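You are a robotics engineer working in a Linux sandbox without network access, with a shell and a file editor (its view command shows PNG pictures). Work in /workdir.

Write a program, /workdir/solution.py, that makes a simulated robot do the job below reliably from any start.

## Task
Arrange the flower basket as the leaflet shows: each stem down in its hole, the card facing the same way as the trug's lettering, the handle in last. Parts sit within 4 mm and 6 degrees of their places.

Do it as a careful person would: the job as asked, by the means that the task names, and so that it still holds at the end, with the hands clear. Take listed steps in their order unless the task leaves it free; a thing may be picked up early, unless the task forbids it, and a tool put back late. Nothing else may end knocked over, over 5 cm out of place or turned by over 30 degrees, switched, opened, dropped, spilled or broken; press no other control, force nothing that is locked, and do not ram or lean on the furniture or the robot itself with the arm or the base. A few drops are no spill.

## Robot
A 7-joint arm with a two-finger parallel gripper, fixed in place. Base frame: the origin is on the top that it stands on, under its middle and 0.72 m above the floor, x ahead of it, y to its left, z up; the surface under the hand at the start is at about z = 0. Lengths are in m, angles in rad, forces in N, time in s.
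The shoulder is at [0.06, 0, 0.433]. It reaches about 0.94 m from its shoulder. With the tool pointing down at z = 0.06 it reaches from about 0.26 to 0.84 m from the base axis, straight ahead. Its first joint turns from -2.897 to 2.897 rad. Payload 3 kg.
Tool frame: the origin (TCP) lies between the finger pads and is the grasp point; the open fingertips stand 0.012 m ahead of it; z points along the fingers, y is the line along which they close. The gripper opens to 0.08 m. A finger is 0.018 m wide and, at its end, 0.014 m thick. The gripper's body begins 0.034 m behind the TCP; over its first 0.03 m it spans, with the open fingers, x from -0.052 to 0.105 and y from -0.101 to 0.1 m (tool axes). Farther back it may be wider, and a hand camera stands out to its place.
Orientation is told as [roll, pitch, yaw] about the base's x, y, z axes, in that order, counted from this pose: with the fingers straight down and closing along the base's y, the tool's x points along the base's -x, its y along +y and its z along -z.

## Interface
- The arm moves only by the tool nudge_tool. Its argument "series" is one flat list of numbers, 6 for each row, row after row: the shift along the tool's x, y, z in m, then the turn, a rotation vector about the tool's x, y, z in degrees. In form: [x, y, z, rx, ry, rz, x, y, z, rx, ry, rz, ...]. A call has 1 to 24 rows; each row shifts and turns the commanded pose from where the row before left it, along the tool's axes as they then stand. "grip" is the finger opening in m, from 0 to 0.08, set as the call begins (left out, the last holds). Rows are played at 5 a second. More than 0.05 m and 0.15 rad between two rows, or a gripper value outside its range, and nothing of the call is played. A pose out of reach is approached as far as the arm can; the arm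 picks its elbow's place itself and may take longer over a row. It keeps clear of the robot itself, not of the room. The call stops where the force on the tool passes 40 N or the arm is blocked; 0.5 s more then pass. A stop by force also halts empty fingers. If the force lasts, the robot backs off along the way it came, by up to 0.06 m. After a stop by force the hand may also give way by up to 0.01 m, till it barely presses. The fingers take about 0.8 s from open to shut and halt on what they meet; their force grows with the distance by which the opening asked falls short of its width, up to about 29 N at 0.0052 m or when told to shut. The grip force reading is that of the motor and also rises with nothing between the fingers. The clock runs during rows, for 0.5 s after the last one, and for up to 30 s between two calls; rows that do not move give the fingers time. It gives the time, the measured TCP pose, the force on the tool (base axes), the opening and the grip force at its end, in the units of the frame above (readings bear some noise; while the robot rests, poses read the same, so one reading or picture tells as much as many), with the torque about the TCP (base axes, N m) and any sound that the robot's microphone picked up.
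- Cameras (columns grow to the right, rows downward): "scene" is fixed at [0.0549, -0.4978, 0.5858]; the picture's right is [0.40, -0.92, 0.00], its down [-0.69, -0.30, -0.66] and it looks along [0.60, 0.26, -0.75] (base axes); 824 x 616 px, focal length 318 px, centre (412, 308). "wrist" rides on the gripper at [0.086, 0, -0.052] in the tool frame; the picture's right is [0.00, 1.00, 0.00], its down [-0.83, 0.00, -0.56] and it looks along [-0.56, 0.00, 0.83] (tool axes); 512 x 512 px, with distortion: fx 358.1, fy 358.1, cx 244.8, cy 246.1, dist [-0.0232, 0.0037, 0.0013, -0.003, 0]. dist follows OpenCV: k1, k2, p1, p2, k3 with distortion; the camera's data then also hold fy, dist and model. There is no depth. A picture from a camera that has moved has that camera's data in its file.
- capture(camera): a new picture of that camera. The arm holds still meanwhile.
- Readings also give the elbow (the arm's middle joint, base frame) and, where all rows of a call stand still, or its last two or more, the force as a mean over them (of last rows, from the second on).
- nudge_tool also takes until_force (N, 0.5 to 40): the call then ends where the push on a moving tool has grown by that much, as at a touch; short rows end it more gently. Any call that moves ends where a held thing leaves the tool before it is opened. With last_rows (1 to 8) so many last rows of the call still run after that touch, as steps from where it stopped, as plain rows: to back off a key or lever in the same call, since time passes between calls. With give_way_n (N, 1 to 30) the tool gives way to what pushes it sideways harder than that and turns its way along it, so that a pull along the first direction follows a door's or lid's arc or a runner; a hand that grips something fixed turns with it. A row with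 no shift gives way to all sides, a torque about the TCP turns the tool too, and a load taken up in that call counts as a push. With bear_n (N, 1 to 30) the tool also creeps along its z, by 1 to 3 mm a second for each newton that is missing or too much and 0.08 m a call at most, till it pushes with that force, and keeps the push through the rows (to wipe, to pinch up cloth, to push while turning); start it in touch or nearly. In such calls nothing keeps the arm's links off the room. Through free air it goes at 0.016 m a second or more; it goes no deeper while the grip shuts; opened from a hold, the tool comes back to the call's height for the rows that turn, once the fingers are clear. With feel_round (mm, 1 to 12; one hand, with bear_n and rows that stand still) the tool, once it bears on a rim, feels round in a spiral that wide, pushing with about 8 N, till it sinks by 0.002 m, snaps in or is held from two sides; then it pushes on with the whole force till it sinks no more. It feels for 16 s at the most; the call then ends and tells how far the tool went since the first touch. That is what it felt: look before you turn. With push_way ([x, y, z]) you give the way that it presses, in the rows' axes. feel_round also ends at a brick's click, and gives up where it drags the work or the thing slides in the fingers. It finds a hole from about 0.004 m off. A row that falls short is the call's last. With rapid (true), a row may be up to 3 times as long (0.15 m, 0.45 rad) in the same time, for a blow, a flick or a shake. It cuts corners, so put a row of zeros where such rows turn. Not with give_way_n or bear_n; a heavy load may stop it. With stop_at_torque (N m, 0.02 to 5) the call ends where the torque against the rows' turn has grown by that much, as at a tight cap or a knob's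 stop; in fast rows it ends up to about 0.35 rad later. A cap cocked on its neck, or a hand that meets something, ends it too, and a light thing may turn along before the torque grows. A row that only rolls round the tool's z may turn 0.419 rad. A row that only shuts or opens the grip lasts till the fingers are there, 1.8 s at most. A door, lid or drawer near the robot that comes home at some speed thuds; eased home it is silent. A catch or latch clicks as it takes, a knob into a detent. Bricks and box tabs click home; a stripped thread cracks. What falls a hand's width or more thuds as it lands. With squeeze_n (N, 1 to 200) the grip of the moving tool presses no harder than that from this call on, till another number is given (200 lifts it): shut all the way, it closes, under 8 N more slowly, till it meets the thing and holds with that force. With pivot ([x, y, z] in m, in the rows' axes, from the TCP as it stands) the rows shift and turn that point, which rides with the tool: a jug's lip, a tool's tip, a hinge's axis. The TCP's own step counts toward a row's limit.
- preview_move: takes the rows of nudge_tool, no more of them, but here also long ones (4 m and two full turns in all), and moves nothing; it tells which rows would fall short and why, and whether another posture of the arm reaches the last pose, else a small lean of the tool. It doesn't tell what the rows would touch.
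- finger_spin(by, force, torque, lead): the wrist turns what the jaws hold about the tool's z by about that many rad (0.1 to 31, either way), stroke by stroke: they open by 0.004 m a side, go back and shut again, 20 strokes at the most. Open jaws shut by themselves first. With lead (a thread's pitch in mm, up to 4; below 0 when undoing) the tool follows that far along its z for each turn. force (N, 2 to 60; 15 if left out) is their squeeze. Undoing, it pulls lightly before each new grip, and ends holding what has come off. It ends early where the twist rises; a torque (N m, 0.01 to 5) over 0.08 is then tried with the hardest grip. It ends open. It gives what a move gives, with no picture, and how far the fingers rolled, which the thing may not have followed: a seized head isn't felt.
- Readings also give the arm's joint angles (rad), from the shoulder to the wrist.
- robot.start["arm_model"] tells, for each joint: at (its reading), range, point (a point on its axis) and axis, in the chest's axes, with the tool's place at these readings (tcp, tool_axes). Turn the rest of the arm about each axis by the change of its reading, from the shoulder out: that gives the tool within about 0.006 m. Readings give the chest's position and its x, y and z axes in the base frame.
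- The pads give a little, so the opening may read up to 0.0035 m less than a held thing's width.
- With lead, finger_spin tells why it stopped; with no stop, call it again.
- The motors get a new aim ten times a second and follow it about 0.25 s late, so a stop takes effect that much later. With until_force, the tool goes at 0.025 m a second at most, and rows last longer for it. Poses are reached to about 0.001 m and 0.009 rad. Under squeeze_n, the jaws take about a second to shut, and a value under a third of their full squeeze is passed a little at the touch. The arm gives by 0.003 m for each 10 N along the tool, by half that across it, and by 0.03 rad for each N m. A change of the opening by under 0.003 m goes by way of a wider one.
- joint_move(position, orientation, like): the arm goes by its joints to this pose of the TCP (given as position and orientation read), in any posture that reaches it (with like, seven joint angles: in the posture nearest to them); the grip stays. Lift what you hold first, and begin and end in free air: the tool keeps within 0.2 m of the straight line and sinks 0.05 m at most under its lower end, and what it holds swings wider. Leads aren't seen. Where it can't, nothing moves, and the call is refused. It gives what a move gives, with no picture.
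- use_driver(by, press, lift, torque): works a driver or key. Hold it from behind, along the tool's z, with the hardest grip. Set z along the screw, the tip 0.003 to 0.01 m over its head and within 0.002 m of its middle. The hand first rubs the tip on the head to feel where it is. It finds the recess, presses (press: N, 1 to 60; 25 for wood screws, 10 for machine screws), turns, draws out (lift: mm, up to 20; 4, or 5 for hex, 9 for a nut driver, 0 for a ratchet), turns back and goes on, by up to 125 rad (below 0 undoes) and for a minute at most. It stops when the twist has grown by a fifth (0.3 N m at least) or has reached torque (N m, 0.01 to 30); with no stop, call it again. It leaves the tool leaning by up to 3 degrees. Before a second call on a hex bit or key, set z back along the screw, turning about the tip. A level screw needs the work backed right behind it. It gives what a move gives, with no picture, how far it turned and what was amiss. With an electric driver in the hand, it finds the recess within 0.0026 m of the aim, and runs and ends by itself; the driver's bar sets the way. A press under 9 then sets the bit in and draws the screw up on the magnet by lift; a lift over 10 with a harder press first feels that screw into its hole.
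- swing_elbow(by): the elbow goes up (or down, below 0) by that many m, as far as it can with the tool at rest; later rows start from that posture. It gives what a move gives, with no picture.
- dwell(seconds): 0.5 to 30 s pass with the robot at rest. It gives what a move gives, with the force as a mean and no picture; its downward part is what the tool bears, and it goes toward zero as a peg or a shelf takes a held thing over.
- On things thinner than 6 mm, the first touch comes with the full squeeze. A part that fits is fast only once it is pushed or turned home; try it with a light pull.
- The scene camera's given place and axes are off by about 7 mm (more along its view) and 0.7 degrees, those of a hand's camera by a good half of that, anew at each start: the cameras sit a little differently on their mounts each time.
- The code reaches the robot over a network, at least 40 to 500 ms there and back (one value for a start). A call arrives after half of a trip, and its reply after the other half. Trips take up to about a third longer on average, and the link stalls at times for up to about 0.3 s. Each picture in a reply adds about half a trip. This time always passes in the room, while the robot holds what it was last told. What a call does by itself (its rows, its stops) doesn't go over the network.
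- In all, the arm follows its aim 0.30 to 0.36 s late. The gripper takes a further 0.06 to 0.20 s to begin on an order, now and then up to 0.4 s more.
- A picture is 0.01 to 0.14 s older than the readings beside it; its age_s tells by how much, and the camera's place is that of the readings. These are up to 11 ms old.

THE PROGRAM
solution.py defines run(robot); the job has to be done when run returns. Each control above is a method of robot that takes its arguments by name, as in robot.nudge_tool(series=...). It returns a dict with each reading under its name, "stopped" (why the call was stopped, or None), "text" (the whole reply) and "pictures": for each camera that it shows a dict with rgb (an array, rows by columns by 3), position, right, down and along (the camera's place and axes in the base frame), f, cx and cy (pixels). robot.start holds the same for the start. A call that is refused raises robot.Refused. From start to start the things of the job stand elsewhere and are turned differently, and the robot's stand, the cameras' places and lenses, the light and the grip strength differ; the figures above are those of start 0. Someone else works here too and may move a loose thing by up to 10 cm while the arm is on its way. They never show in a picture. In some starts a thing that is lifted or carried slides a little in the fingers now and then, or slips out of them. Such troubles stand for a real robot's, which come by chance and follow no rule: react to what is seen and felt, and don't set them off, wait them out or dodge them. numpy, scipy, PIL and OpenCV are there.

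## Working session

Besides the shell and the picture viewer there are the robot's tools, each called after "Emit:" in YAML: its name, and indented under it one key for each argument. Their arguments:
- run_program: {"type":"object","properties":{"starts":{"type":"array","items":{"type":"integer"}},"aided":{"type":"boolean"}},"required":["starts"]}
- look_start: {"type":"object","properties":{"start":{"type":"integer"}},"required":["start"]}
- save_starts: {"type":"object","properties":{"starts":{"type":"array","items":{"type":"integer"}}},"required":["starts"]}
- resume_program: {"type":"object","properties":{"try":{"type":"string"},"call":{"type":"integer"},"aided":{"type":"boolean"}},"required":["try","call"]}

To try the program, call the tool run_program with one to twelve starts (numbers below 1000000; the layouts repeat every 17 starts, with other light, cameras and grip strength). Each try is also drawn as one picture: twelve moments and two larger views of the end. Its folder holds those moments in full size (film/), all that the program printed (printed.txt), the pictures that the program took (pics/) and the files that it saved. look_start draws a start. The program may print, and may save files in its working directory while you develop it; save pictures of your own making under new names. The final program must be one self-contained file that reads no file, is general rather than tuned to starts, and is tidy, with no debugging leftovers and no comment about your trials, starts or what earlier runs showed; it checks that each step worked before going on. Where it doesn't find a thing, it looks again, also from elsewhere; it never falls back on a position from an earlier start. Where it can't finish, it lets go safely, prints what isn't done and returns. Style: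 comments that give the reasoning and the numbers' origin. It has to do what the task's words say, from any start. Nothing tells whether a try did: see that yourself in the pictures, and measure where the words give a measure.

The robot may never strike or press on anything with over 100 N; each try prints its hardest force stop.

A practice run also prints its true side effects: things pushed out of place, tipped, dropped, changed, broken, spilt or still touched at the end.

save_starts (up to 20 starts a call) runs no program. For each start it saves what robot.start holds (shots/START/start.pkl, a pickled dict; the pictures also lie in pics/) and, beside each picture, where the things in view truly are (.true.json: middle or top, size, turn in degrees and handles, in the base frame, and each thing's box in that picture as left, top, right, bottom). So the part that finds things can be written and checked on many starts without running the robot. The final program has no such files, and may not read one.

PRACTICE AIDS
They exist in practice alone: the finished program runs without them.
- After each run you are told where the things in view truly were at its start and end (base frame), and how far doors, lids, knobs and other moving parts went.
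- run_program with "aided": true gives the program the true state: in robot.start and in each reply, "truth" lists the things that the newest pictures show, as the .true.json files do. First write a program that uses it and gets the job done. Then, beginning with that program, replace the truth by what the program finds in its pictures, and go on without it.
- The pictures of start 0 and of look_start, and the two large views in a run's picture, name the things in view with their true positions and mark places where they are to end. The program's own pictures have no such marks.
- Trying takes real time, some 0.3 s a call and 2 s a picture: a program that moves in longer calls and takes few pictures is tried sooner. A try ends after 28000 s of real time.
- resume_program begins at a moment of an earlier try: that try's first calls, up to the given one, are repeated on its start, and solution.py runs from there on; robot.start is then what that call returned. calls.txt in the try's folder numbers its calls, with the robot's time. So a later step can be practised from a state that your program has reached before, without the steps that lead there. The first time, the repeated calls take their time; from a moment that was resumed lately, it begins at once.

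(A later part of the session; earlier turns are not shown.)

```bash
cd /workdir; cat parts/90_hand.py parts/95_job.py parts/99_run.py
```

```text
# ---------------------------------------------------------------------------------------------
# The hand: picking up, setting in and laying down.
# ---------------------------------------------------------------------------------------------

TOUCH = 4  # N: well over the force reading's noise of 1 N, and harmless to foam and wire


class Feeler:
    """Works out where a hole is from the heights at which a tip lands round it: on the chamfer it
    lands the deeper the nearer it is. Offsets are along and across the way in which a held thing
    can slide between the pads; the camera measures that way to 2.5 mm, the other to 1 mm."""

    STEP = 0.0004

    def __init__(self, slot):
        self.slot = slot
        self.x, self.y, self.z = np.meshgrid(*(np.arange(-count, count + 1) * self.STEP for count in (25, 12, 15)),
                                             indexing="ij")
        self.odds = (1 + ((self.x / 0.0025) ** 2 + (self.y / 0.001) ** 2 + (self.z / 0.002) ** 2) / 4) ** -3

    def best(self):
        """The offset at which the tip is most likely to go in."""
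        odds = ndimage.gaussian_filter(self.odds.sum(2), 0.6 * self.slot.play / self.STEP, mode="constant")
        at = np.unravel_index(odds.argmax(), odds.shape)
        return np.array([self.x[at][0], self.y[at][0]])

    def landed(self, offset, depth):
        off = np.hypot(self.x - offset[0], self.y - offset[1])
        misfit = (np.maximum(self.slot.chamfer - off, 0) + self.z - depth) / 0.0005
        self.odds *= (0.03 + ramp(off, self.slot.play, 0.001)) * (1 + misfit ** 2 / 4) ** -2.5


class Hand:
    """Handles one thing at a time, and raises a Mishap where a step is not as it should be."""

    def __init__(self, arm, eyes, world):
        self.arm, self.eyes, self.world = arm, eyes, world
        self.hold = self.grasp = None  # grasp: the tool's pose in the held thing's frame
        self.gripped = 0.0             # the width that the fingers read when they took it
        self.doubted = np.zeros(6)     # the two ends of the last thing that seemed to have moved

    def _carry(self, thing, grasp):
        self.world.held, self.grasp = thing, grasp
        own = inverse(grasp) if thing else None
        self.arm.load = Thing(thing.kind, own).balls(np.eye(4)) if thing else NO_BALLS
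        self.eyes.held = [carry(own, part.points) for part in thing.kind.parts] if thing else []

    def keep(self):
        """Makes sure that the held thing is still between the fingers."""
        if self.world.held and "left the tool" in (self.arm.stopped or ""):
            self.arm.grip(0)  # from a gentle squeeze they would be slow to show it
        if self.world.held and self.arm.width < 0.3 * self.gripped:
            name = self.world.held.kind.name
            self._carry(None, None)
            raise Mishap(f"the {name} slipped out", self.arm.tool[:3, 3])

    def _go(self, joints, stops):
        """Goes to the first of some stops, if need be by way of a higher place; tells whether it could."""
        arm, obstacles = self.arm, self.world.obstacles()
        for _ in range(2):
            arrived = arm.go(joints, stops, obstacles, 6)
            self.keep()
            if arrived:
                return True
            arm.withdraw(obstacles, 0.2)
            self.keep()
        return False

    # -- Picking up ----------------------------------------------------------------------------

    def _check(self, thing):
        """Makes sure that a thing has not been moved. One picture may mislead, so it is overruled
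        if a search has since found the thing at the same place again."""
        ends = np.append(thing.frame[:3, 3], thing.anchor)
        if not self.world.stays(thing, [self.eyes.snap()]) and norm(ends - self.doubted) > 0.005:
            self.doubted = ends
            self.world.things.remove(thing)
            raise Mishap(f"the {thing.kind.name} is no longer where it was", thing.anchor)

    def pick(self, thing, hold, move):
        arm, world, name = self.arm, self.world, thing.kind.name
        arm.withdraw(world.obstacles())
        arm.grip(hold.opening)
        if not self._go(move.joints, move.stops):
            raise Mishap(f"the arm found no way to the {name}")
        planned = thing.frame
        self._check(thing)
        before, at, after = thing.frame @ inverse(planned) @ np.array(move.stops)
        self.eyes.pictures.clear()
        if arm.line(before, shifted(at, 0.2 * (before - at)[:3, 3]), step=0.005, rest=0, until_force=TOUCH):
            arm.line(at, step=0.0025, until_force=TOUCH)
        reached = gap_between(at, arm.tool)[0] < 0.004
        if reached and lies_flat(thing) and not arm.stopped:
            arm.shift(-0.01 * UP, step=0.0005, until_force=TOUCH)
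        off = inverse(at) @ arm.tool
        note("reached", thing, np.round(1000 * off[:3, 3], 1), arm.force)
        # The pads give by up to 3.5 mm, and a chenille head squeezes to under half its width.
        if not reached or not 0.2 * hold.width < arm.grip(0, hold.squeeze) < hold.width + 0.003:
            note("no grip", arm.width)
            arm.grip(hold.opening)
            arm.line(before, step=0.01)
            world.things.remove(thing)
            raise Mishap(f"the fingers did not get the {name}", thing.anchor)
        note("gripped", arm.width, hold.width)
        world.things.remove(thing)
        self.hold, self.gripped = hold, arm.width
        self._carry(thing, hold.tool @ pose(off[:3, 3] * (1, 0, 1)))  # the fingers centre it
        free = arm.line(shifted(arm.aim, (after - at)[:3, 3]), step=0.004, until_force=3 * TOUCH)
        self.keep()
        if not free:
            self.let_go(arm.tool @ inverse(self.grasp))
            raise Mishap(f"the {name} did not come free", thing.anchor)
        if hold.squeeze < FULL and not hold.rough:
            arm.grip(0)
        arm.withdraw(world.obstacles())
        self.keep()

    def _gauge(self):
        """Takes a picture, and measures in it how the held thing sits; tells whether that is sure."""
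        arm, picture = self.arm, self.eyes.shoot()
        thing = Thing(self.world.held.kind, arm.tool @ inverse(self.grasp))
        middles, halves, _ = hand_boxes(arm.width, body=False)
        fingers = Obstacles([Shape(list(zip(arm.tool @ pose(middles), halves)))])
        gauge = gauge_flower if thing.kind in FLOWERS else gauge_rigid
        pivot = pose(self.hold.point, self.grasp[:3, :3])
        frame, sure = gauge(thing, pivot, picture, fingers)
        change = inverse(thing.frame @ pivot) @ frame @ pivot
        note("gauge", thing, Thing(thing.kind, frame), np.round(1000 * change[:3, 3], 1), np.round(np.degrees(turn_of(change[:3, :3])), 1), arm.width)
        self._carry(self.world.held, inverse(frame) @ arm.tool)
        self.eyes.keep(picture)
        return sure

    # -- Setting down --------------------------------------------------------------------------

    def let_go(self, frame):
        """Opens the fingers just enough, and draws them back; the thing is then taken to be at frame."""
        arm, thing = self.arm, self.world.held
        arm.grip(self.hold.width + RELEASE)
        self._carry(None, None)
        arm.line(backed(arm.aim, 0.04), step=0.008, until_force=2 * TOUCH)
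        thing.frame = frame
        self.world.things.append(thing)
        self.eyes.pictures.clear()

    def _plan(self, goals, costs):
        move = best_setting(self.arm, self.world.held.kind, goals, costs, self.grasp, self.hold.width,
                            self.world.obstacles())
        if move is None:
            raise Mishap(f"there is no room to set the {self.world.held.kind.name} down as it is held")
        return move

    def _show(self, move):
        """Gauges the held thing close to where it is to go, with none of the other things behind
        its lower end and, if that can be, with the trug in view. Tells whether the gauge is sure."""
        arm, hover, kind = self.arm, move.stops[0], self.world.held.kind
        obstacles, screens = self.world.obstacles(), self.world.screens()
        offsets = np.concatenate([length * cone(0, 0.6, 1.1, count=8) for length in (0.04, 0.08, 0.13)])
        tools = shifted(hover, offsets)
        gaps = np.minimum(obstacles.hand_gap(tools, hand_boxes(arm.width)), obstacles.load_gap(tools, arm.load))
        costs = np.where(gaps > 0.008, 4 * norm(offsets) + 20 * np.maximum(0.03 - gaps, 0), np.inf)
        probes = lattice(0, 0, np.linspace(-0.015, 0.03, 10)) if kind in STEMS else kind.marks[-1][1]
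        trug = carry(self.world.one(TRUG).frame, TRUG.marks[0][1])
        for index in np.flatnonzero(np.isfinite(costs)):
            points, eye = carry(tools[index] @ inverse(self.grasp), probes), carry(tools[index], self.eyes.mount[:3, 3])
            behind = points + np.geomspace(0.01, 0.5, 30)[:, None, None] * unit(points - eye)
            costs[index] += 3 * (screens.point_gap(behind).min(0) < 0.005).mean() \
                - (2 if kind is BRICK else 0.5) * self.eyes.in_view(tools[index], trug)
        for index in cheapest(costs)[:8]:
            joints = arm.follows(move.joints, [hover, tools[index]], obstacles)
            if joints is not None:
                self._go(joints, [tools[index], *move.stops])
                break
        self.eyes.pictures.clear()
        return self._gauge()

    def set_in(self, basket, slot):
        """Brings the held thing over a slot, feels it in, and lets go. If the basket seems to have
        moved, or the thing does not go in, it takes a closer look and tries again."""
        for attempt in range(3):
            if attempt:
                self.world.review(basket.goal(slot)[:3, 3])
                self.keep()
            sure = self._show(self._plan(*basket.goals(slot)))
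            move = self._plan(*basket.goals(slot))
            if not self._go(move.joints, move.stops):
                continue
            own = inverse(basket.goal(slot)) @ move.stops[1] @ inverse(self.grasp)
            self.eyes.snap()
            if (basket.stays(self.eyes.pictures) or attempt) and self._feel_in(slot, basket.goal(slot) @ own, own[2, 3], sure):
                return self.let_go(basket.goal(slot) @ shifted(own, -own[2, 3] * UP))
        raise Mishap(f"the {slot.kind.name} did not go into its place")

    def _feel_in(self, slot, goal, short, sure):
        """Lowers the held thing to a goal that is short of home; tells whether it went in. Where
        it lands on the rim, it is lifted and tried where the hole is then likeliest. A tip that
        the camera is not sure of may miss the brick altogether, so it must touch the hole's bottom."""
        arm, feeler, tip = self.arm, Feeler(slot), inverse(self.grasp)[:3, 3]
        along, mouth = across(arm.tool[:3, 1])[0], goal[:3, 3] + (slot.depth - short) * UP
        axes = np.array([along, np.cross(UP, along), -UP])
        clear, probing = 0.005, not sure and short < 0.001
        for _ in range(6):
            above = shifted(goal @ self.grasp, feeler.best() @ axes[:2] + (slot.depth - short + clear) * UP)
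            if arm.line(above, step=0.005, until_force=slot.push):
                arm.trim(above, tip)
                note("above", Thing(slot.kind, arm.tool @ inverse(self.grasp)))
                for way, step, rest in ((clear + 0.006, 0.001, 0), (slot.depth - short - 0.006, 0.002, 1), (0.007, 0.001, 1))[:2 + probing]:
                    if not arm.shift(-way * UP, step=step, rest=rest, until_force=slot.push):
                        break
            self.keep()
            *offset, depth = axes @ (carry(arm.tool, tip) - mouth)
            note("felt", Thing(slot.kind, arm.tool @ inverse(self.grasp)), np.round(1000 * np.array(offset), 1), "depth", 1000 * depth, "of", slot.depth - short, arm.force, probing, bool(arm.stopped))
            # The height in the fingers is good to about 3 mm. A stem that misses the brick may land
            # on the trug's rim, 8 mm short of a hole's depth.
            if depth > slot.depth - short - (0.005 if slot.kind in STEMS else 0.008) and (arm.stopped or not probing):
                return True
            if not -0.008 < depth < (0.009 if slot.kind in STEMS else slot.depth):
                break  # it is not on a chamfer: something else is in the way, or nothing at all
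            feeler.landed(offset, depth)
            clear = max(0.003, 0.003 - depth)
            arm.shift((clear + depth) * UP, step=0.005, rest=0)
        arm.line(shifted(goal @ self.grasp, (slot.depth - short + 0.02) * UP), step=0.008)
        return False

    def put_down(self, goals, costs):
        """Sets the held thing on the table at the best of some goals, and finds how it came to rest."""
        arm, world, thing = self.arm, self.world, self.world.held
        move = self._plan(goals, costs)
        if not self._go(move.joints, move.stops):
            raise Mishap(f"the arm found no way to put the {thing.kind.name} down")
        if arm.line(shifted(move.stops[1], 0.008 * UP), step=0.005, until_force=TOUCH):
            arm.line(move.stops[1], step=0.001, until_force=TOUCH)
        self.keep()
        self.let_go(move.stops[1] @ inverse(self.grasp))
        if not world.confirm(thing):
            world.things.remove(thing)
            raise Mishap(f"the {thing.kind.name} is not where it was put", thing.anchor)


# ---------------------------------------------------------------------------------------------
# The job: which part goes next, and what has to be moved first.
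# ---------------------------------------------------------------------------------------------

EASY = 2.2  # a transfer that costs more is so awkward that laying the flower down anew is safer
TRIES = 10  # for each of the leaflet's places
DROP = 0.008  # where the fingers would touch the table first, they let go of a flower this high


def resting(kind, yaw):
    """How a flower comes to lie on the table, with its head over the origin."""
    return lying(kind, np.zeros(3), yaw, tip_floor=None if kind in ROSES else 0)


class Job:
    def __init__(self, robot):
        self.arm = Arm(robot)
        self.eyes = Eyes(robot, self.arm)
        self.world = World(self.arm, self.eyes)
        self.basket, self.hand = Basket(self.world), Hand(self.arm, self.eyes, self.world)
        self.laid = Counter()  # how often each flower has been laid down anew
        self.lost = Counter()  # how often the part for each slot has had to be searched for
        self.failed = []       # the tool's poses in the picks that went wrong

    # -- Choosing ------------------------------------------------------------------------------

    def grips(self, thing, rough):
        """The grips of a thing. One failure may be chance; with more, grips like it cost much more."""
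        pairs = grips(thing, rough)
        tools, counts = np.reshape([tool for _, tool in pairs], (-1, 4, 4)), np.zeros(len(pairs))
        for failed in self.failed * bool(pairs):
            length, angle = gap_between(failed, tools)
            counts += (length < 0.03) & (angle < 0.3)
        return [(hold._replace(cost=hold.cost + 0.3 * count ** 2), tool) for (hold, tool), count in zip(pairs, counts)]

    def transfer(self, thing, slot, vary=False):
        """The cost, the hold and the pick that bring a thing straight to a slot, or None."""
        obstacles, pairs = self.world.obstacles(thing), self.grips(thing, rough=False)
        if vary and pairs:
            pairs = varied(thing, pairs, obstacles)
        return pairs and best_transfer(self.arm, thing, pairs, *self.basket.goals(slot), obstacles,
                                       lambda hold: unseen_tip(hold) * (thing.kind in STEMS))

    def any_pick(self, thing, obstacles, to_lay=False):
        """A hold and a pick, however rough, that get a thing off its place, or None; if asked,
        one in which the hand stays over the table as it lays the thing down."""
        pairs = self.grips(thing, rough=True)
        if to_lay:
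            frames = twins(thing.kind, shifted(resting(thing.kind, 0), (0.5, 0, DROP)))
            pairs = [(hold, tool) for hold, tool in pairs if workable(frames @ hold.tool, 0.001).any()]
        found = list(itertools.islice(picks(self.arm, thing, pairs, obstacles), 1)) if pairs else []
        if pairs and (not found or to_lay and found[0][1].cost > EASY):
            found += itertools.islice(picks(self.arm, thing, varied(thing, pairs, obstacles), obstacles), 1)
        return min(found, key=lambda each: each[1].cost, default=None)

    def resting_places(self, kind, avoid=()):
        """Frames in which a flower can be laid on free table and be taken again with a good hold,
        and their costs. Only the table between the base and the things is sure to be there."""
        world, axes = self.world, self.world.one(LEAFLET).frame
        known = carry(inverse(axes), np.vstack([np.zeros(3)] + [thing.points for thing in world.things]))
        low, high = known.min(0)[:2] + 0.02, known.max(0)[:2] - 0.02
        spots = carry(axes, lattice(*(np.arange(a, b, 0.025) for a, b in zip(low, high)), 0))
        obstacles = Obstacles(world.obstacles().shapes + self.basket.to_come())
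        around = Obstacles(obstacles.shapes[1:])  # all but the table
        spots = spots[(around.point_gap(spots + 0.01 * UP) > 0.035) & (np.abs(norm(spots) - 0.55) < 0.27)]
        balls = Thing(kind, np.eye(4)).balls(np.eye(4))[::3]
        usual = hold_at(np.mean(kind.drum[:2]) * UP, 0, 2 * kind.drum[2] + 0.016, 0, lean=45)
        goals, goal_costs = [], []
        # The hold decides which headings the arm can serve, so each heading offers its best places.
        for yaw in np.arange(12) * np.pi / 6:
            frames = shifted(resting(kind, yaw), spots)
            tips = carry(inverse(axes), frames[:, :3, 3])[:, :2]
            frames = frames[((tips > low) & (tips < high)).all(1)]
            tools, free = frames @ usual.tool, around.load_gap(frames, balls)
            gaps = np.minimum(*(around.hand_gap(backed(tools, by), hand_boxes(usual.opening)) for by in (0, BACK_OFF)))
            costs = np.where((free > 0.015) & (gaps > 0.008), 15 * (0.06 - free) + 20 * np.maximum(0.03 - gaps, 0), np.inf)
            for place in avoid:
                costs += 10 * np.maximum(0.3 - norm((frames[:, :3, 3] - place)[:, :2]), 0)
            own = cheapest(costs)[:75:3]
            costs = costs[own] + (self.arm.reachable(tools[own], obstacles, effort=0)[1] if len(own) else 0)
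            for best, (height, extra) in itertools.product(cheapest(costs)[:4], ((0.001, 0), (DROP, 1))):
                goals += list(twins(kind, shifted(frames[own[best]], height * UP)))
                goal_costs += [costs[best] + extra] * (len(goals) - len(goal_costs))
        return np.reshape(goals, (-1, 4, 4)), np.array(goal_costs)

    # -- Doing ---------------------------------------------------------------------------------

    @contextlib.contextmanager
    def holding(self, thing, hold, move):
        """Picks a thing up; the pick counts as failed unless all that follows it goes well."""
        self.failed.append(move.stops[1])
        self.hand.pick(thing, hold, move)
        yield
        self.failed.pop()

    def lay_anew(self, thing, avoid=(), depth=0):
        """Moves a flower to free table, and before it one that is in its way; tells whether it could."""
        found = self.any_pick(thing, self.world.obstacles(thing), to_lay=True)
        if found:
            note("LAY ANEW", thing, nm(found[0]), found[1].cost)
            with self.holding(thing, *found):
                self.hand.put_down(*self.resting_places(thing.kind, avoid))
            self.laid[thing] += 1
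            return True
        return depth < 2 and self.make_way(thing, avoid, depth)

    def make_way(self, thing, avoid=(), depth=0):
        """Moves the nearest flower without which a thing can be picked up; tells whether it could."""
        near = sorted((other for other in self.basket.loose(*FLOWERS)
                       if other is not thing and norm(other.middle - thing.middle) < 0.3),
                      key=lambda other: norm(other.middle - thing.middle))
        for group in [[other] for other in near[:4]] + [near]:
            if group and self.any_pick(thing, self.world.obstacles(thing, *group)):
                return any(self.lay_anew(other, (*avoid, thing.middle), depth + 1) for other in group)
        return False

    def save_hemmed_in(self):
        """Moves the flowers that the growing basket would put out of reach."""
        world, basket = self.world, self.basket
        for thing in basket.loose(*FLOWERS):
            if not self.laid[thing] and Obstacles([world.one(TRUG).shape()]).point_gap(thing.points).min() < 0.2:
                last = [slot for slot in STEPS if slot.kind is thing.kind][-1]
                now = world.obstacles(thing)
                if not self.any_pick(thing, Obstacles(now.shapes + basket.to_come(last))) and self.any_pick(thing, now):
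                    self.lay_anew(thing)

    def advance(self, slot):
        """Fills a slot, or does one thing that brings that nearer."""
        world, loose = self.world, self.basket.loose(slot.kind)
        if not loose:
            self.lost[slot] += 1
            if self.lost[slot] > 2:
                raise Trouble(f"no {slot.kind.name} can be found")
            raise Mishap(f"no {slot.kind.name} was found", world.one(TRUG).anchor)
        # A fallen card or handle may have to go by way of its block.
        fallen = slot.kind in STANDS and not loose[0].upright
        for goal, vary in itertools.product([slot, STANDS[slot.kind]] if fallen else [slot], (False, True)):
            plans = [(*plan, thing) for thing in loose for plan in [self.transfer(thing, goal, vary)] if plan]
            cost, hold, pick, thing = min(plans, key=lambda plan: plan[0], default=(np.inf, None, None, None))
            note("PLAN", goal.name, cost, thing, hold and nm(hold))
            if cost > EASY and slot.kind in FLOWERS and not (thing and self.laid[thing]) \
                    and any(self.lay_anew(each) for each in sorted(loose, key=self.laid.__getitem__)):
                return
            if plans:
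                with self.holding(thing, hold, pick):
                    self.hand.set_in(self.basket, goal)
                return self.basket.inspect(thing)
        if not any(self.make_way(thing) for thing in loose):
            raise Mishap(f"the {slot.kind.name} is out of the hand's reach", loose[0].anchor)

    def empty_hand(self):
        """Puts back what a mishap has left in the hand."""
        self.hand.keep()
        thing = self.world.held
        if thing and thing.kind in STANDS:
            self.hand.set_in(self.basket, STANDS[thing.kind])
        elif thing:
            back = twins(thing.kind, thing.frame)
            goals, costs = self.resting_places(thing.kind) if thing.kind in FLOWERS else (back[:0], [])
            self.hand.put_down(np.concatenate([goals, back]), np.append(costs, [10] * len(back)))

    def build(self):
        """Takes the leaflet's steps in their order; a part that has come out again goes back first."""
        tries, checked, places, begun = Counter(), None, (), False
        while True:
            try:
                for place in places:
                    self.world.review(place)
                places, undone = (), self.basket.undone()
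                tries[tuple(undone[:1])] += 1
                if max(tries.values()) > TRIES:
                    raise Trouble("a step failed too often")
                self.empty_hand()
                if not begun:
                    self.save_hemmed_in()
                    begun = True
                # The whole basket is checked before the handle closes it, and again at the end.
                if len(undone) < 2 and checked != undone:
                    checked = undone
                    self.basket.inspect(*[self.basket.filling(each) for each in STEPS if each not in undone])
                elif undone:
                    self.advance(undone[0])
                else:
                    return
            except Mishap as mishap:
                print(f"Trying again: {mishap}.")
                note("MISHAP", mishap)
                places = mishap.places

    def finish(self):
        """Leaves the hand empty and clear of everything."""
        for _ in range(2):
            with contextlib.suppress(Mishap, Trouble):
                self.empty_hand()
        if self.world.held:  # with no better place for it, it goes down till it touches
            self.arm.shift(-self.arm.lowest(self.arm.aim) * UP, step=0.005, until_force=TOUCH)
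            self.hand.let_go(self.arm.tool @ inverse(self.hand.grasp))
        self.arm.withdraw(self.world.obstacles(), 0.25)


def run(robot):
    job = Job(robot)
    try:
        job.world.survey()
        job.build()
    except (Trouble, robot.Refused) as trouble:
        print(f"Giving up: {trouble}.")
    finally:
        job.finish()
    undone = job.basket.undone() if job.world.all_of(TRUG) else STEPS
    print("Not done: " + "; ".join(slot.name for slot in undone) if undone else "The basket is arranged.")
```

```bash
cd /workdir; cat parts/80_world.py parts/82_basket.py
```

```text
# ---------------------------------------------------------------------------------------------
# The world: finding the things, and keeping track of them.
# ---------------------------------------------------------------------------------------------

FLOWERS = (SUNFLOWER, DAISY, DAISY, RED_ROSE, RED_ROSE, PINK_ROSE, PINK_ROSE, LAVENDER, LAVENDER)
PARTS = (BRICK, HANDLE, CARD, *FLOWERS)
CARRIERS = (TRUG, RACK, BOARD, BRICK)
HOMES = {HANDLE: (0, 0.07, BOARD_TOP), CARD: (0, 0.023, BOARD_TOP)}  # on the handle board
ARM_REACH = 1.0    # nothing farther from the base than this can be picked up
NEAR = 0.38        # a picture from within this shows a thing to about 1 mm


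def note(*words):
    pass


def off_stand(places):
    return (norm(places) < ARM_REACH + 0.1) & (Obstacles([STAND]).point_gap(places) > 0)


class World:
    """What is known of the room and of the things in it, and the looking that finds it out."""

    def __init__(self, arm, eyes):
        self.arm, self.eyes = arm, eyes
        self.things, self.walls = [], Shape()
        self.held = None    # the thing in the hand, which is not among the others
        self.unseen = 0.27  # how high things not yet found may be: at first, the leaflet

    def all_of(self, *kinds):
        return [thing for thing in self.things if thing.kind in kinds]

    def one(self, kind):
        if not self.all_of(kind):
            raise Trouble(f"the {kind.name} was not found")
        return self.all_of(kind)[0]

    def home(self, kind):
        """The frame of the handle or the card in its blocks."""
        return self.one(BOARD).frame @ pose(HOMES[kind])

    def obstacles(self, *without):
        return Obstacles([slab(0), self.walls] + self.screens(*without).shapes)

    def vacant(self, *without):
        """A test for places that are over the table and in no known thing."""
        things, walls = self.screens(*without), Obstacles([self.walls])
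        anchors = np.array([thing.anchor for thing in self.things if thing not in without])
        # The room's walls are drawn inward to be safe, so a thing may seem to be a little in one.
        return lambda places: (norm(places) < ARM_REACH) & (things.point_gap(places) > 0.003) \
            & (walls.point_gap(places * (1, 1, 0)) > -0.03) & (norm(places[:, None] - anchors).min(1) > 0.016)

    # -- Looking -------------------------------------------------------------------------------

    def screens(self, *without):
        """What may stand between the camera and a thing."""
        return Obstacles([STAND] + [thing.shape() for thing in self.things if thing not in without])

    def look(self, target, directions, costs, distances):
        return self.eyes.look(target, directions, costs, distances, self.obstacles(), self.unseen)

    def sweep(self, cells, views, distance):
        """Looks till the cells of GROUND have each been seen from so many directions."""
        spots = GROUND[::3, ::3][cells[::3, ::3]] + 0.015 * UP
        spots = spots[(norm(spots) < ARM_REACH) & (Obstacles([STAND]).point_gap(spots) > 0.02)]
        nearness = np.exp(-0.5 * (norm(spots[:, None] - spots) / (0.22 * distance)) ** 2)
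        hopeless, directions = np.zeros(len(spots), bool), cone(0, 0.25, 0.5, 0.7)

        def lacking():
            count, first = np.zeros(len(spots)), np.zeros((len(spots), 3))
            for picture in self.eyes.pictures:
                way = picture.eye - spots
                new = picture.shows(picture.pixels(spots)) & (norm(way) < 1.45 * distance) \
                    & (unit(way)[:, 2] > 0.6) & ((unit(way) * first).sum(1) < 0.95)
                first[new & (count == 0)] = unit(way)[new & (count == 0)]
                count += new
            return np.maximum(views - count, 0) * ~hopeless, first

        lack, first = lacking()
        while (nearness @ lack).max(initial=0) > 5:
            best = (nearness @ lack * (lack > 0)).argmax()
            costs = 0.8 * (1 - directions[:, 2]) + 2 * (directions @ first[best] > 0.9)
            costs += 3 * self.screens().hides(spots[best] + directions, spots[best][None])[:, 0]
            self.look(spots[best], directions, costs, distance * np.array([1, 1.15, 1.3]))
            before, (lack, first) = lack, lacking()
            note("sweep", spots[best], before.sum(), lack.sum())
            if nearness[best] @ lack > 0.7 * nearness[best] @ before:
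                hopeless |= nearness[best] > 0.4
                lack[hopeless] = 0

    def near_views(self, thing, count=2):
        """Pictures of a thing from near and from different sides; it takes those that are lacking."""
        middle, screens, points = thing.middle, self.screens(thing), thing.points
        probes = carry(thing.frame, np.concatenate([inner for _, inner, _ in thing.kind.marks])[::2])

        def awkward(directions):
            own = directions @ thing.frame[:3, :3]
            return own ** 2 @ thing.kind.end_on + 0.5 * (thing.kind is CARD) * own[:, 1] + 0.8 * (1 - directions[:, 2]) \
                + 4 * screens.hides(middle + 0.3 * directions, probes).mean(1)

        def repeated(directions, pictures):
            """A stem's slant shows only in views from different sides of it."""
            axis = thing.frame[:3, 2] * (thing.kind in FLOWERS)
            off_axis = np.eye(3) - 0.7 * np.outer(axis, axis)
            return sum((ramp(unit(directions @ off_axis) @ unit(off_axis @ (each.eye - middle)), 0.85, 0.12)
                        for each in pictures), 0)

        directions, views = cone(0, 0.3, 0.55, 0.8, 1.0), []
        costs = awkward(directions)
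        for picture in showing(self.eyes.pictures, middle, NEAR):
            direction = unit(picture.eye - middle)
            if awkward(direction[None]) < costs.min() + 0.5 and repeated(direction, views) < 0.5 \
                    and picture.shows(picture.pixels(points)).mean() > 0.9:
                views.append(picture)
        for _ in range(count - len(views)):
            picture = self.look(middle, directions, costs + 3 * repeated(directions, views), (0.26, 0.31, 0.37))
            views += [picture] if picture else []
        return views

    # -- Finding -------------------------------------------------------------------------------

    def fit(self, thing, pictures, doubts, reaches, pivot=None):
        """Fits a thing's outline, by default about its anchor, knowing what boxes may hide it."""
        boxes = Obstacles(Shape(other.shape().boxes) for other in self.things if other is not thing)
        pivot = pose(thing.kind.anchor[1]) if pivot is None else pivot
        return fit_outlines([Fit(thing, pictures, doubts, pivot, boxes)], reaches)[0]

    def stances(self, kind, frame):
        """How a thing that is roughly at a frame may stand or lie: each a frame and its doubts."""
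        (x, y, z), yaw = carry(frame, kind.anchor[1]), yaw_of(frame)
        if kind in FLOWERS and abs(frame[2, 2]) < 0.45:
            head, floors = carry(frame, np.mean(kind.drum[:2]) * UP), (0, BOARD_TOP)
            frames = [lying(kind, head, np.arctan2(frame[1, 2], frame[0, 2]), floor, tip_floor)
                      for floor in floors for tip_floor in floors + (None,) * (kind in ROSES)]
            return [(each, (0.0004, 0.01, 0.01, 0.15, 0.005, 0.01)) for each in frames
                    if abs(carry(each, kind.anchor[1])[2] - z) < 0.006 and abs(each - frame)[2, 3] < 0.009]
        if frame[2, 2] < 0.7:
            return []
        if kind in HOMES:
            x, y, z = self.home(kind)[:3, 3]
            return [(flat_pose(x, y, yaw, z), (0.0005, 0.0005, 0.0002, 0.03, 0.03, 0.2))]
        if kind in FLOWERS:
            return [(flat_pose(x, y, yaw, BOARD_TOP), (0.005, 0.005, 0.0002, 0.03, 0.03, 0.01))]
        return [(flat_pose(x, y, yaw, z), FLAT) for z in (0, BOARD_TOP, TRUG_FLOOR)]

    def settle(self, thing, views):
        """Sets a thing's frame to what fits some near pictures best: the frame that it has, or
        one that a search close by comes up with. Tells whether that fits well."""
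        kind, before, vacant = thing.kind, thing.frame, self.vacant(thing)
        found = search(kind, views, lambda places: vacant(places) & (norm(places - thing.anchor) < 0.05))
        frames = [before] + [each.frame for _, each in found[:2]]
        frames = [frame if frame[:3, 0] @ before[:3, 0] > 0 else frame @ HALF_TURN for frame in frames]
        trials = []

        def attempt(frame, doubts, pivot, bonus):
            thing.frame = frame
            match = self.fit(thing, views, doubts, REACHES[2:] if kind.anchor[2] else REACHES, pivot)
            fit = score(kind, thing.frame, views)
            trials.append(((match.found - 0.3) * match.in_view + 0.2 * fit + bonus, match.found, fit, thing.frame))

        for frame in frames:
            attempt(frame, LOOSE, None, 0)
        # Two pictures fix a height or a tilt less well than a hole or the table does, so a
        # stance wins a tie.
        for frame in before, max(trials, key=lambda trial: trial[0])[-1]:
            for stance in self.stances(kind, frame):
                attempt(*stance, np.eye(4), 0.08)
        _, found, fit, thing.frame = max(trials, key=lambda trial: trial[0])
        note("settle", thing, len(views), fit, found, np.round([t[0] for t in trials], 2))
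        # Real things show over half of their outline; look-alikes in the prints under a third.
        return found > 0.45 and (fit > 0.25 or kind in HOMES and gap_between(thing.frame, self.home(kind))[0] < 0.003)

    def confirm(self, thing):
        """Looks at a thing from near, and sets its frame; tells whether it is there."""
        for _ in range(2):
            views, before = self.near_views(thing), Thing(thing.kind, thing.frame)
            good = len(views) > 1 and self.settle(thing, views)
            # The views were chosen for the first guess; if that was far off, choose again.
            if not good or norm(before.anchor - thing.anchor) < 0.03 and before.frame[:3, 2] @ thing.frame[:3, 2] > 0.8:
                break
        return good and (not thing.kind.writing or self.read(thing))

    def read(self, thing):
        """Settles which side of a thing its writing is on, looking at it squarely if need be."""
        directions = cone(0, 0.3, 0.55, 0.8, 1.0, 1.15)
        for side in (1, -1):
            if tell_front(thing, self.eyes.pictures):
                return True
            hidden = self.screens(thing).hides(thing.anchor + directions, thing.anchor[None])[:, 0]
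            self.look(thing.anchor, directions, 4 * (side * directions @ thing.frame[:3, 1] + hidden), (0.24, 0.3))
        return tell_front(thing, self.eyes.pictures)

    def missing(self):
        """The kinds of the basket's parts whose places are not known, one for each part."""
        known = Counter(thing.kind for thing in self.things + [self.held] if thing)
        return list((Counter(PARTS) - known).elements())

    def find(self, kind):
        """Searches the pictures so far for the missing things of a kind."""
        guesses = [(1, Thing(kind, self.home(kind)))] if kind in HOMES else []
        guesses += search(kind, self.eyes.pictures, self.vacant())
        note("guesses", kind.name, *[fit for fit, _ in guesses])
        for fit, guess in guesses[:5]:
            if kind in self.missing() and fit > 0.3 and self.vacant()(guess.anchor[None])[0] \
                    and self.confirm(guess) and self.vacant()(guess.anchor[None])[0]:
                self.things.append(guess)

    def around(self, points, margin):
        """The cells of GROUND within a margin of some points, and inside the room."""
        ground = GROUND + 0.015 * UP
        near = np.min([norm(ground[..., :2] - point[:2]) for point in points], 0) < margin
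        return near & (Obstacles([self.walls]).point_gap(ground) > -0.02)

    # -- The first survey ----------------------------------------------------------------------

    def survey(self):
        self._find_room()
        self._calibrate()
        self._find_parts()

    def _find_room(self):
        """From high up and from over the things only, finds the big things and the walls."""
        hand = carry(self.arm.tool, lattice((-0.06, 0.11), (-0.104, 0.104), 0))
        inside = np.concatenate([hand, 0.25 * heading(np.arange(12) * np.pi / 6)])
        ground = np.zeros(GROUND.shape[:2], bool)
        # The arm hides part of the table from the scene camera, so that looks again each round.
        for turn, margin in enumerate((3, 12, 24, 40)):
            scene = self.eyes.overview()
            ground |= coloured_ground(scene)
            self.walls = fence(np.concatenate([GROUND[ground], inside]))
            self.sweep(cv2.dilate(ground.astype(np.uint8), disc(margin)) > 0, 1, 0.48)
            if turn and self._place_big_things():
                corners = np.concatenate([thing.points for thing in self.things])
                self.walls = room(self.one(LEAFLET).frame, corners, self.eyes.pictures + [scene])
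                return
        raise Trouble("the trug, the boards and the leaflet were not all found")

    def _big_things(self, find, count, level):
        """The best few things that a search finds. If too few of them score over a level, it first
        looks at those parts of the likeliest ones that no picture shows."""
        pictures, found, directions = self.eyes.pictures, find(), cone(0, 0.25, 0.5, 0.7)
        if sum(fit > level for fit, _ in found) < count:
            for fit, thing in found[:count + 1]:
                marks = carry(thing.frame, np.concatenate([points for _, *both in thing.kind.marks for points in both]))
                unseen = marks[~np.any([each.shows(each.pixels(marks)) for each in pictures], 0)]
                if fit > 0.2 and len(unseen) > 1:
                    self.look(unseen.mean(0), directions, 0.8 * (1 - directions[:, 2]), (0.48, 0.55, 0.62))
            found = find()
        things = [thing for fit, thing in found[:count] if fit > level]
        for thing in things:
            self.fit(thing, showing(pictures, thing.anchor)[:5], FLAT, (0.015, 0.008, 0.004))
        note("big", *things, *[fit for fit, _ in found])
        return things

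    def _place_big_things(self):
        """Tells whether the trug, both boards and the leaflet are all found. Seen whole, each
        scores over 0.75; a blue tray next door scores up to 0.65 as a trug."""
        pictures, self.things = self.eyes.pictures, []
        self.things += self._big_things(lambda: search(TRUG, pictures, off_stand), 1, 0.72)
        boards = self._big_things(lambda: search(RACK, pictures, off_stand), 2, 0.6)
        self.things += [board for board in boards if tell_board(board, pictures) > 0.15]
        if not all(self.all_of(kind) for kind in (TRUG, RACK, BOARD)):
            return False
        others = np.array([thing.middle for thing in self.things] + [np.zeros(3)])
        self.things += self._big_things(lambda: search_leaflet(pictures, others), 1, 0.5)
        return bool(self.all_of(LEAFLET))

    def _calibrate(self):
        """The trug's sharp edges, seen from all round, show how the camera sits on the hand."""
        trug = self.one(TRUG)
        # Till they are seen, the handle and the card are taken to stand in their blocks, where
        # they are most in the way. Of the rest, a lavender in the rack is highest.
        self.things += [Thing(kind, self.home(kind)) for kind in HOMES]
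        self.unseen, directions = 0.16, cone(0, 0.25, 0.5, 0.75, 0.95)
        hidden = self.screens(trug).hides(trug.anchor + directions, trug.points).mean(1)
        for wish in unit([(0, -1, 1), (0, 0, 1), (0, 1, 1), (1, 0, 1.5), (-1, 0, 1.5)]):
            costs = 6 * (1 - directions @ trug.frame[:3, :3] @ wish) + 3 * hidden
            self.look(trug.anchor, directions, costs, (0.28, 0.34))
        match, = fit_outlines([Fit(trug, showing(self.eyes.pictures, trug.anchor), FLAT)], REACHES, self.eyes.wrist)
        note("calibrated", trug, match.found, self.eyes.wrist.error[:3, 3], turn_of(self.eyes.wrist.error[:3, :3]))
        if match.found < 0.4 or not self.read(trug):
            raise Trouble("the trug and its lettering could not be made out")

    def _find_parts(self):
        """From afar a board may be 2 cm off, so each is found again once it has been seen from near."""
        rack, board = self.one(RACK), self.one(BOARD)
        for each in rack, board:
            self.follow(each)
        for thing in self.all_of(*HOMES):
            self.near_views(thing)
        self.follow(board)
        for thing in self.all_of(*HOMES):
            if not self.confirm(thing):
                self.things.remove(thing)
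        middles = np.vstack([points for thing in self.all_of(TRUG, RACK) for points in (thing.points, thing.middle)])
        self.sweep(self.around(middles, 0.13), 2, 0.36)
        self.follow(rack)
        self._find_missing(middles, (0.13, 0.25, 0.45))

    def _find_missing(self, points, margins):
        """Searches ever farther round some points till all the basket's parts are known."""
        for margin in margins:
            if not self.missing():
                break
            self.sweep(self.around(points, margin), 2, 0.36)
            for kind in dict.fromkeys(self.missing()):
                self.find(kind)
        self.unseen = 0.08

    # -- Keeping track -------------------------------------------------------------------------

    def riders(self, base):
        """The things that stand or lie on another."""
        half, back = base.kind.shape.boxes[0][1], inverse(base.frame)
        places = [(thing, carry(back, thing.frame[:3, 3])) for thing in self.things]
        return [thing for thing, at in places if at[2] > 0.005 and (np.abs(at[:2]) < half[:2]).all()]

    def move(self, thing, frame):
        change = frame @ inverse(thing.frame)
        for each in [thing] + (self.riders(thing) if thing.kind in CARRIERS else []):
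            each.frame = change @ each.frame

    def in_trug(self, thing):
        x, y, z = carry(inverse(self.one(TRUG).frame), thing.frame[:3, 3])
        return thing.upright and abs(x) < 0.1 and abs(y) < 0.03 and 0.005 < z < 0.06

    def present(self, thing, pictures):
        """Whether a thing's colour is at its place, as far as some pictures show that."""
        points, screens = carry(thing.frame, thing.kind.marks[0][1]), self.screens(thing)
        fits = []
        for picture in pictures:
            pixels = picture.pixels(points)
            pixels = pixels[picture.shows(pixels) & ~screens.hides(picture.eye[None], points)[0]]
            fits += list(sum(picture.sample(picture.mask(colour), pixels) for colour in thing.kind.anchor[0]))
        note("present", thing, len(fits), len(points), np.mean(fits or [0]))
        # A daisy's petals, the most open of all, cover about half of their ring.
        return len(fits) < len(points) / 2 or np.mean(fits) > 0.2

    def stays(self, thing, pictures):
        """Whether some pictures show a thing at its place, or too little to say otherwise. Its
        frame takes up a small change."""
        if thing.kind in FLOWERS and self.in_trug(thing):
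            return self.present(thing, pictures)  # its green stem does not show against the brick
        if thing.kind in CARRIERS:
            doubts, pivot = (0.001, 0.001, 1e-5, 1e-5, 1e-5, 0.015), np.eye(4)
        elif thing.upright:  # in a hole it can only lean and turn
            doubts, pivot = (0.0005, 0.0005, 0.0005, 0.02, 0.02, 0.05), np.eye(4)
        else:
            doubts = (0.002, 0.002, 0.0005, 0.01, 0.01, 0.04)
            pivot = inverse(thing.frame) @ pose(thing.anchor)
        seen = Thing(thing.kind, thing.frame)
        match, = fit_outlines([Fit(seen, pictures, doubts, pivot, self.screens(thing))], REACHES[2:])
        change = norm(seen.points - thing.points).max()
        note("stays", thing, seen, len(pictures), *match, change)
        if match.found > 0.4 and change < 0.008:
            self.move(thing, seen.frame)
        # Among flowers the card's outline is hard to follow, and it has little room to move.
        if thing.kind is CARD and self.in_trug(thing) and any(map(self.in_trug, self.all_of(*FLOWERS))):
            return match.found > 0.17 or match.in_view < 0.15 or self.present(thing, pictures)
        # Where a thing has gone, up to 12 % of its outline finds an edge by chance; of the card's a third.
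        return match.found > (0.35 if thing.kind is CARD else 0.17) and change < 0.008 or match.in_view < 0.15

    def follow(self, thing):
        """Finds a trug or a board anew near its place, and takes along what is on it."""
        found = search(thing.kind, self.eyes.pictures, lambda at: (norm(at - thing.anchor) < 0.16) & off_stand(at))
        guesses = [Thing(thing.kind, thing.frame)] + [guess for _, guess in found[:2]]
        views = showing(self.eyes.pictures, thing.anchor)[:6]
        fits = [fit_outlines([Fit(guess, views, FLAT)], REACHES)[0].found for guess in guesses]
        frame = guesses[np.argmax(fits)].frame
        note("follow", thing, *guesses, *fits)
        self.move(thing, frame if frame[:3, 0] @ thing.frame[:3, 0] > 0 else frame @ HALF_TURN)

    def review(self, place):
        """Looks afresh round a place where something was amiss, and finds what has moved or fallen."""
        self.eyes.pictures.clear()
        self.unseen = 0.22  # the handle's height
        self.sweep(self.around(place[None], 0.16), 2, 0.38)
        for thing in sorted(self.things, key=lambda each: CARRIERS.index(each.kind) if each.kind in CARRIERS else 9):
            views = showing(self.eyes.pictures, thing.anchor, 0.55)[:4]
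            if thing.kind is not LEAFLET and norm((thing.middle - place)[:2]) < 0.25 and len(views) > 1 \
                    and not self.stays(thing, views) \
                    and not (self.in_trug(thing) and self.stays(thing, self.near_views(thing))):
                if thing.kind in PARTS:
                    self.things.remove(thing)
                else:
                    self.follow(thing)
        self.unseen = 0.22 if HANDLE in self.missing() else 0.16
        self._find_missing(place[None], (0.16, 0.3, 0.5))


# ---------------------------------------------------------------------------------------------
# The basket: the leaflet's steps, and whether they are done.
# ---------------------------------------------------------------------------------------------

# A part's place in the trug's frame; how deep it sits there; how far off the middle it still
# goes in, and how far off it still lands on the chamfer; and the push (N) that tells a landing.
Slot = namedtuple("Slot", "name kind place depth play chamfer push")
STEMS = (CARD, *FLOWERS)


def hole(kind, column, row):
    name = f"{kind.name} in hole {column + 3} of the {'back' if row > 0 else 'front'} row"
    place = (column * HOLE_PITCH, row * HOLE_ROW, TRUG_FLOOR + BRICK_TOP - HOLE_DEPTH)
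    # A soft head gives way in the fingers, so that its stem slides in from farther off.
    return Slot(name, kind, place, HOLE_DEPTH, 0.0012 if kind is CARD else 0.0025, 0.0042, 5)


# The leaflet: the brick; red, pink, card, pink, red in front; lavender, daisy, sunflower, daisy,
# lavender behind; the handle. Within a row, what is lower or more hemmed in goes first.
STEPS = (Slot("brick in the trug", BRICK, (0, 0, TRUG_FLOOR), 0.038, 0.0016, 0.0028, 5),
         hole(CARD, 0, -1), hole(PINK_ROSE, -1, -1), hole(PINK_ROSE, 1, -1),
         hole(RED_ROSE, -2, -1), hole(RED_ROSE, 2, -1),
         hole(DAISY, -1, 1), hole(DAISY, 1, 1), hole(SUNFLOWER, 0, 1),
         hole(LAVENDER, -2, 1), hole(LAVENDER, 2, 1),
         Slot("handle in the trug", HANDLE, (0, 0, 0.022), 0.028, 0.0012, 0.004, 6))
# The blocks on the handle board, where the card and the handle can stand to be taken anew.
STANDS = {kind: Slot(f"{kind.name} in its block", kind, place, HOLE_DEPTH, 0.0012, 0.004, 5)
          for kind, place in HOMES.items()}


class Basket:
    def __init__(self, world):
        self.world = world

    def goal(self, slot):
        """A part's frame when it is home. The brick has some play, so its holes go by itself."""
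        if slot in STANDS.values():
            return self.world.home(slot.kind)
        trug = self.world.one(TRUG).frame
        brick = self.filling(STEPS[0]) if slot.kind in STEMS else None
        if not brick:
            return trug @ pose(slot.place)
        frame = brick.frame if brick.frame[:3, 0] @ trug[:3, 0] > 0 else brick.frame @ HALF_TURN
        return pose(carry(frame, slot.place - TRUG_FLOOR * UP), trug[:3, :3])

    def goals(self, slot):
        """Frames at which the fingers may let go of a part, and their costs. A stem that is 10 mm
        into its hole drops home by itself, which leaves the hand more room; the card could turn."""
        goal = self.goal(slot)
        frames = goal @ pose(rotation=yaws(15)) if slot is STANDS[CARD] else twins(slot.kind, goal)
        shorts = {0: 0, 0.007: 0.15, 0.014: 0.4} if slot.kind in FLOWERS else {0: 0}
        return (np.concatenate([shifted(frames, short * UP) for short in shorts]),
                np.repeat(list(shorts.values()), len(frames)))

    def filling(self, slot):
        """The thing that is home in a slot, or None. The task allows 4 mm and 6 degrees. A flower
        is judged by its head: in its hole it leans by 4 degrees at most, or 10 mm."""
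        goal = self.goal(slot)
        for thing in self.world.all_of(slot.kind):
            if slot.kind in FLOWERS:
                home = thing.upright and norm((thing.anchor - Thing(slot.kind, goal).anchor) * (0.5, 0.5, 1)) < 0.006
            else:
                length, angle = gap_between(thing.frame, twins(slot.kind, goal))
                home = length[0] < 0.004 and angle.min() < np.radians(5.5)
            if home:
                return thing
        return None

    def undone(self):
        return [slot for slot in STEPS if not self.filling(slot)]

    def loose(self, *kinds):
        home = [self.filling(slot) for slot in STEPS]
        return [thing for thing in self.world.all_of(*kinds) if thing not in home]

    def to_come(self, before=None):
        """The shapes of the parts that are still to be set in, up to a slot."""
        return [Thing(slot.kind, self.goal(slot)).shape()
                for slot in itertools.takewhile(lambda slot: slot is not before, self.undone())]

    def stays(self, pictures):
        """Whether the trug and its brick are where they were; small changes are taken up."""
        world = self.world
        return all(world.stays(thing, pictures) for thing in (world.one(TRUG), self.filling(STEPS[0])) if thing)

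    def inspect(self, *things):
        """Looks at parts that have been set in, and measures those that have a way to face."""
        world, place = self.world, self.world.one(TRUG).anchor
        all_views = [world.near_views(thing, 1 if thing.kind in FLOWERS else 2) for thing in things]
        if not self.stays(showing(world.eyes.pictures, place)[:4]):
            raise Mishap("the trug is no longer where it was", place)
        for thing, views in zip(things, all_views):
            if not world.stays(thing, views):
                world.things.remove(thing)
                raise Mishap(f"the {thing.kind.name} is not in its place", thing.anchor)
```

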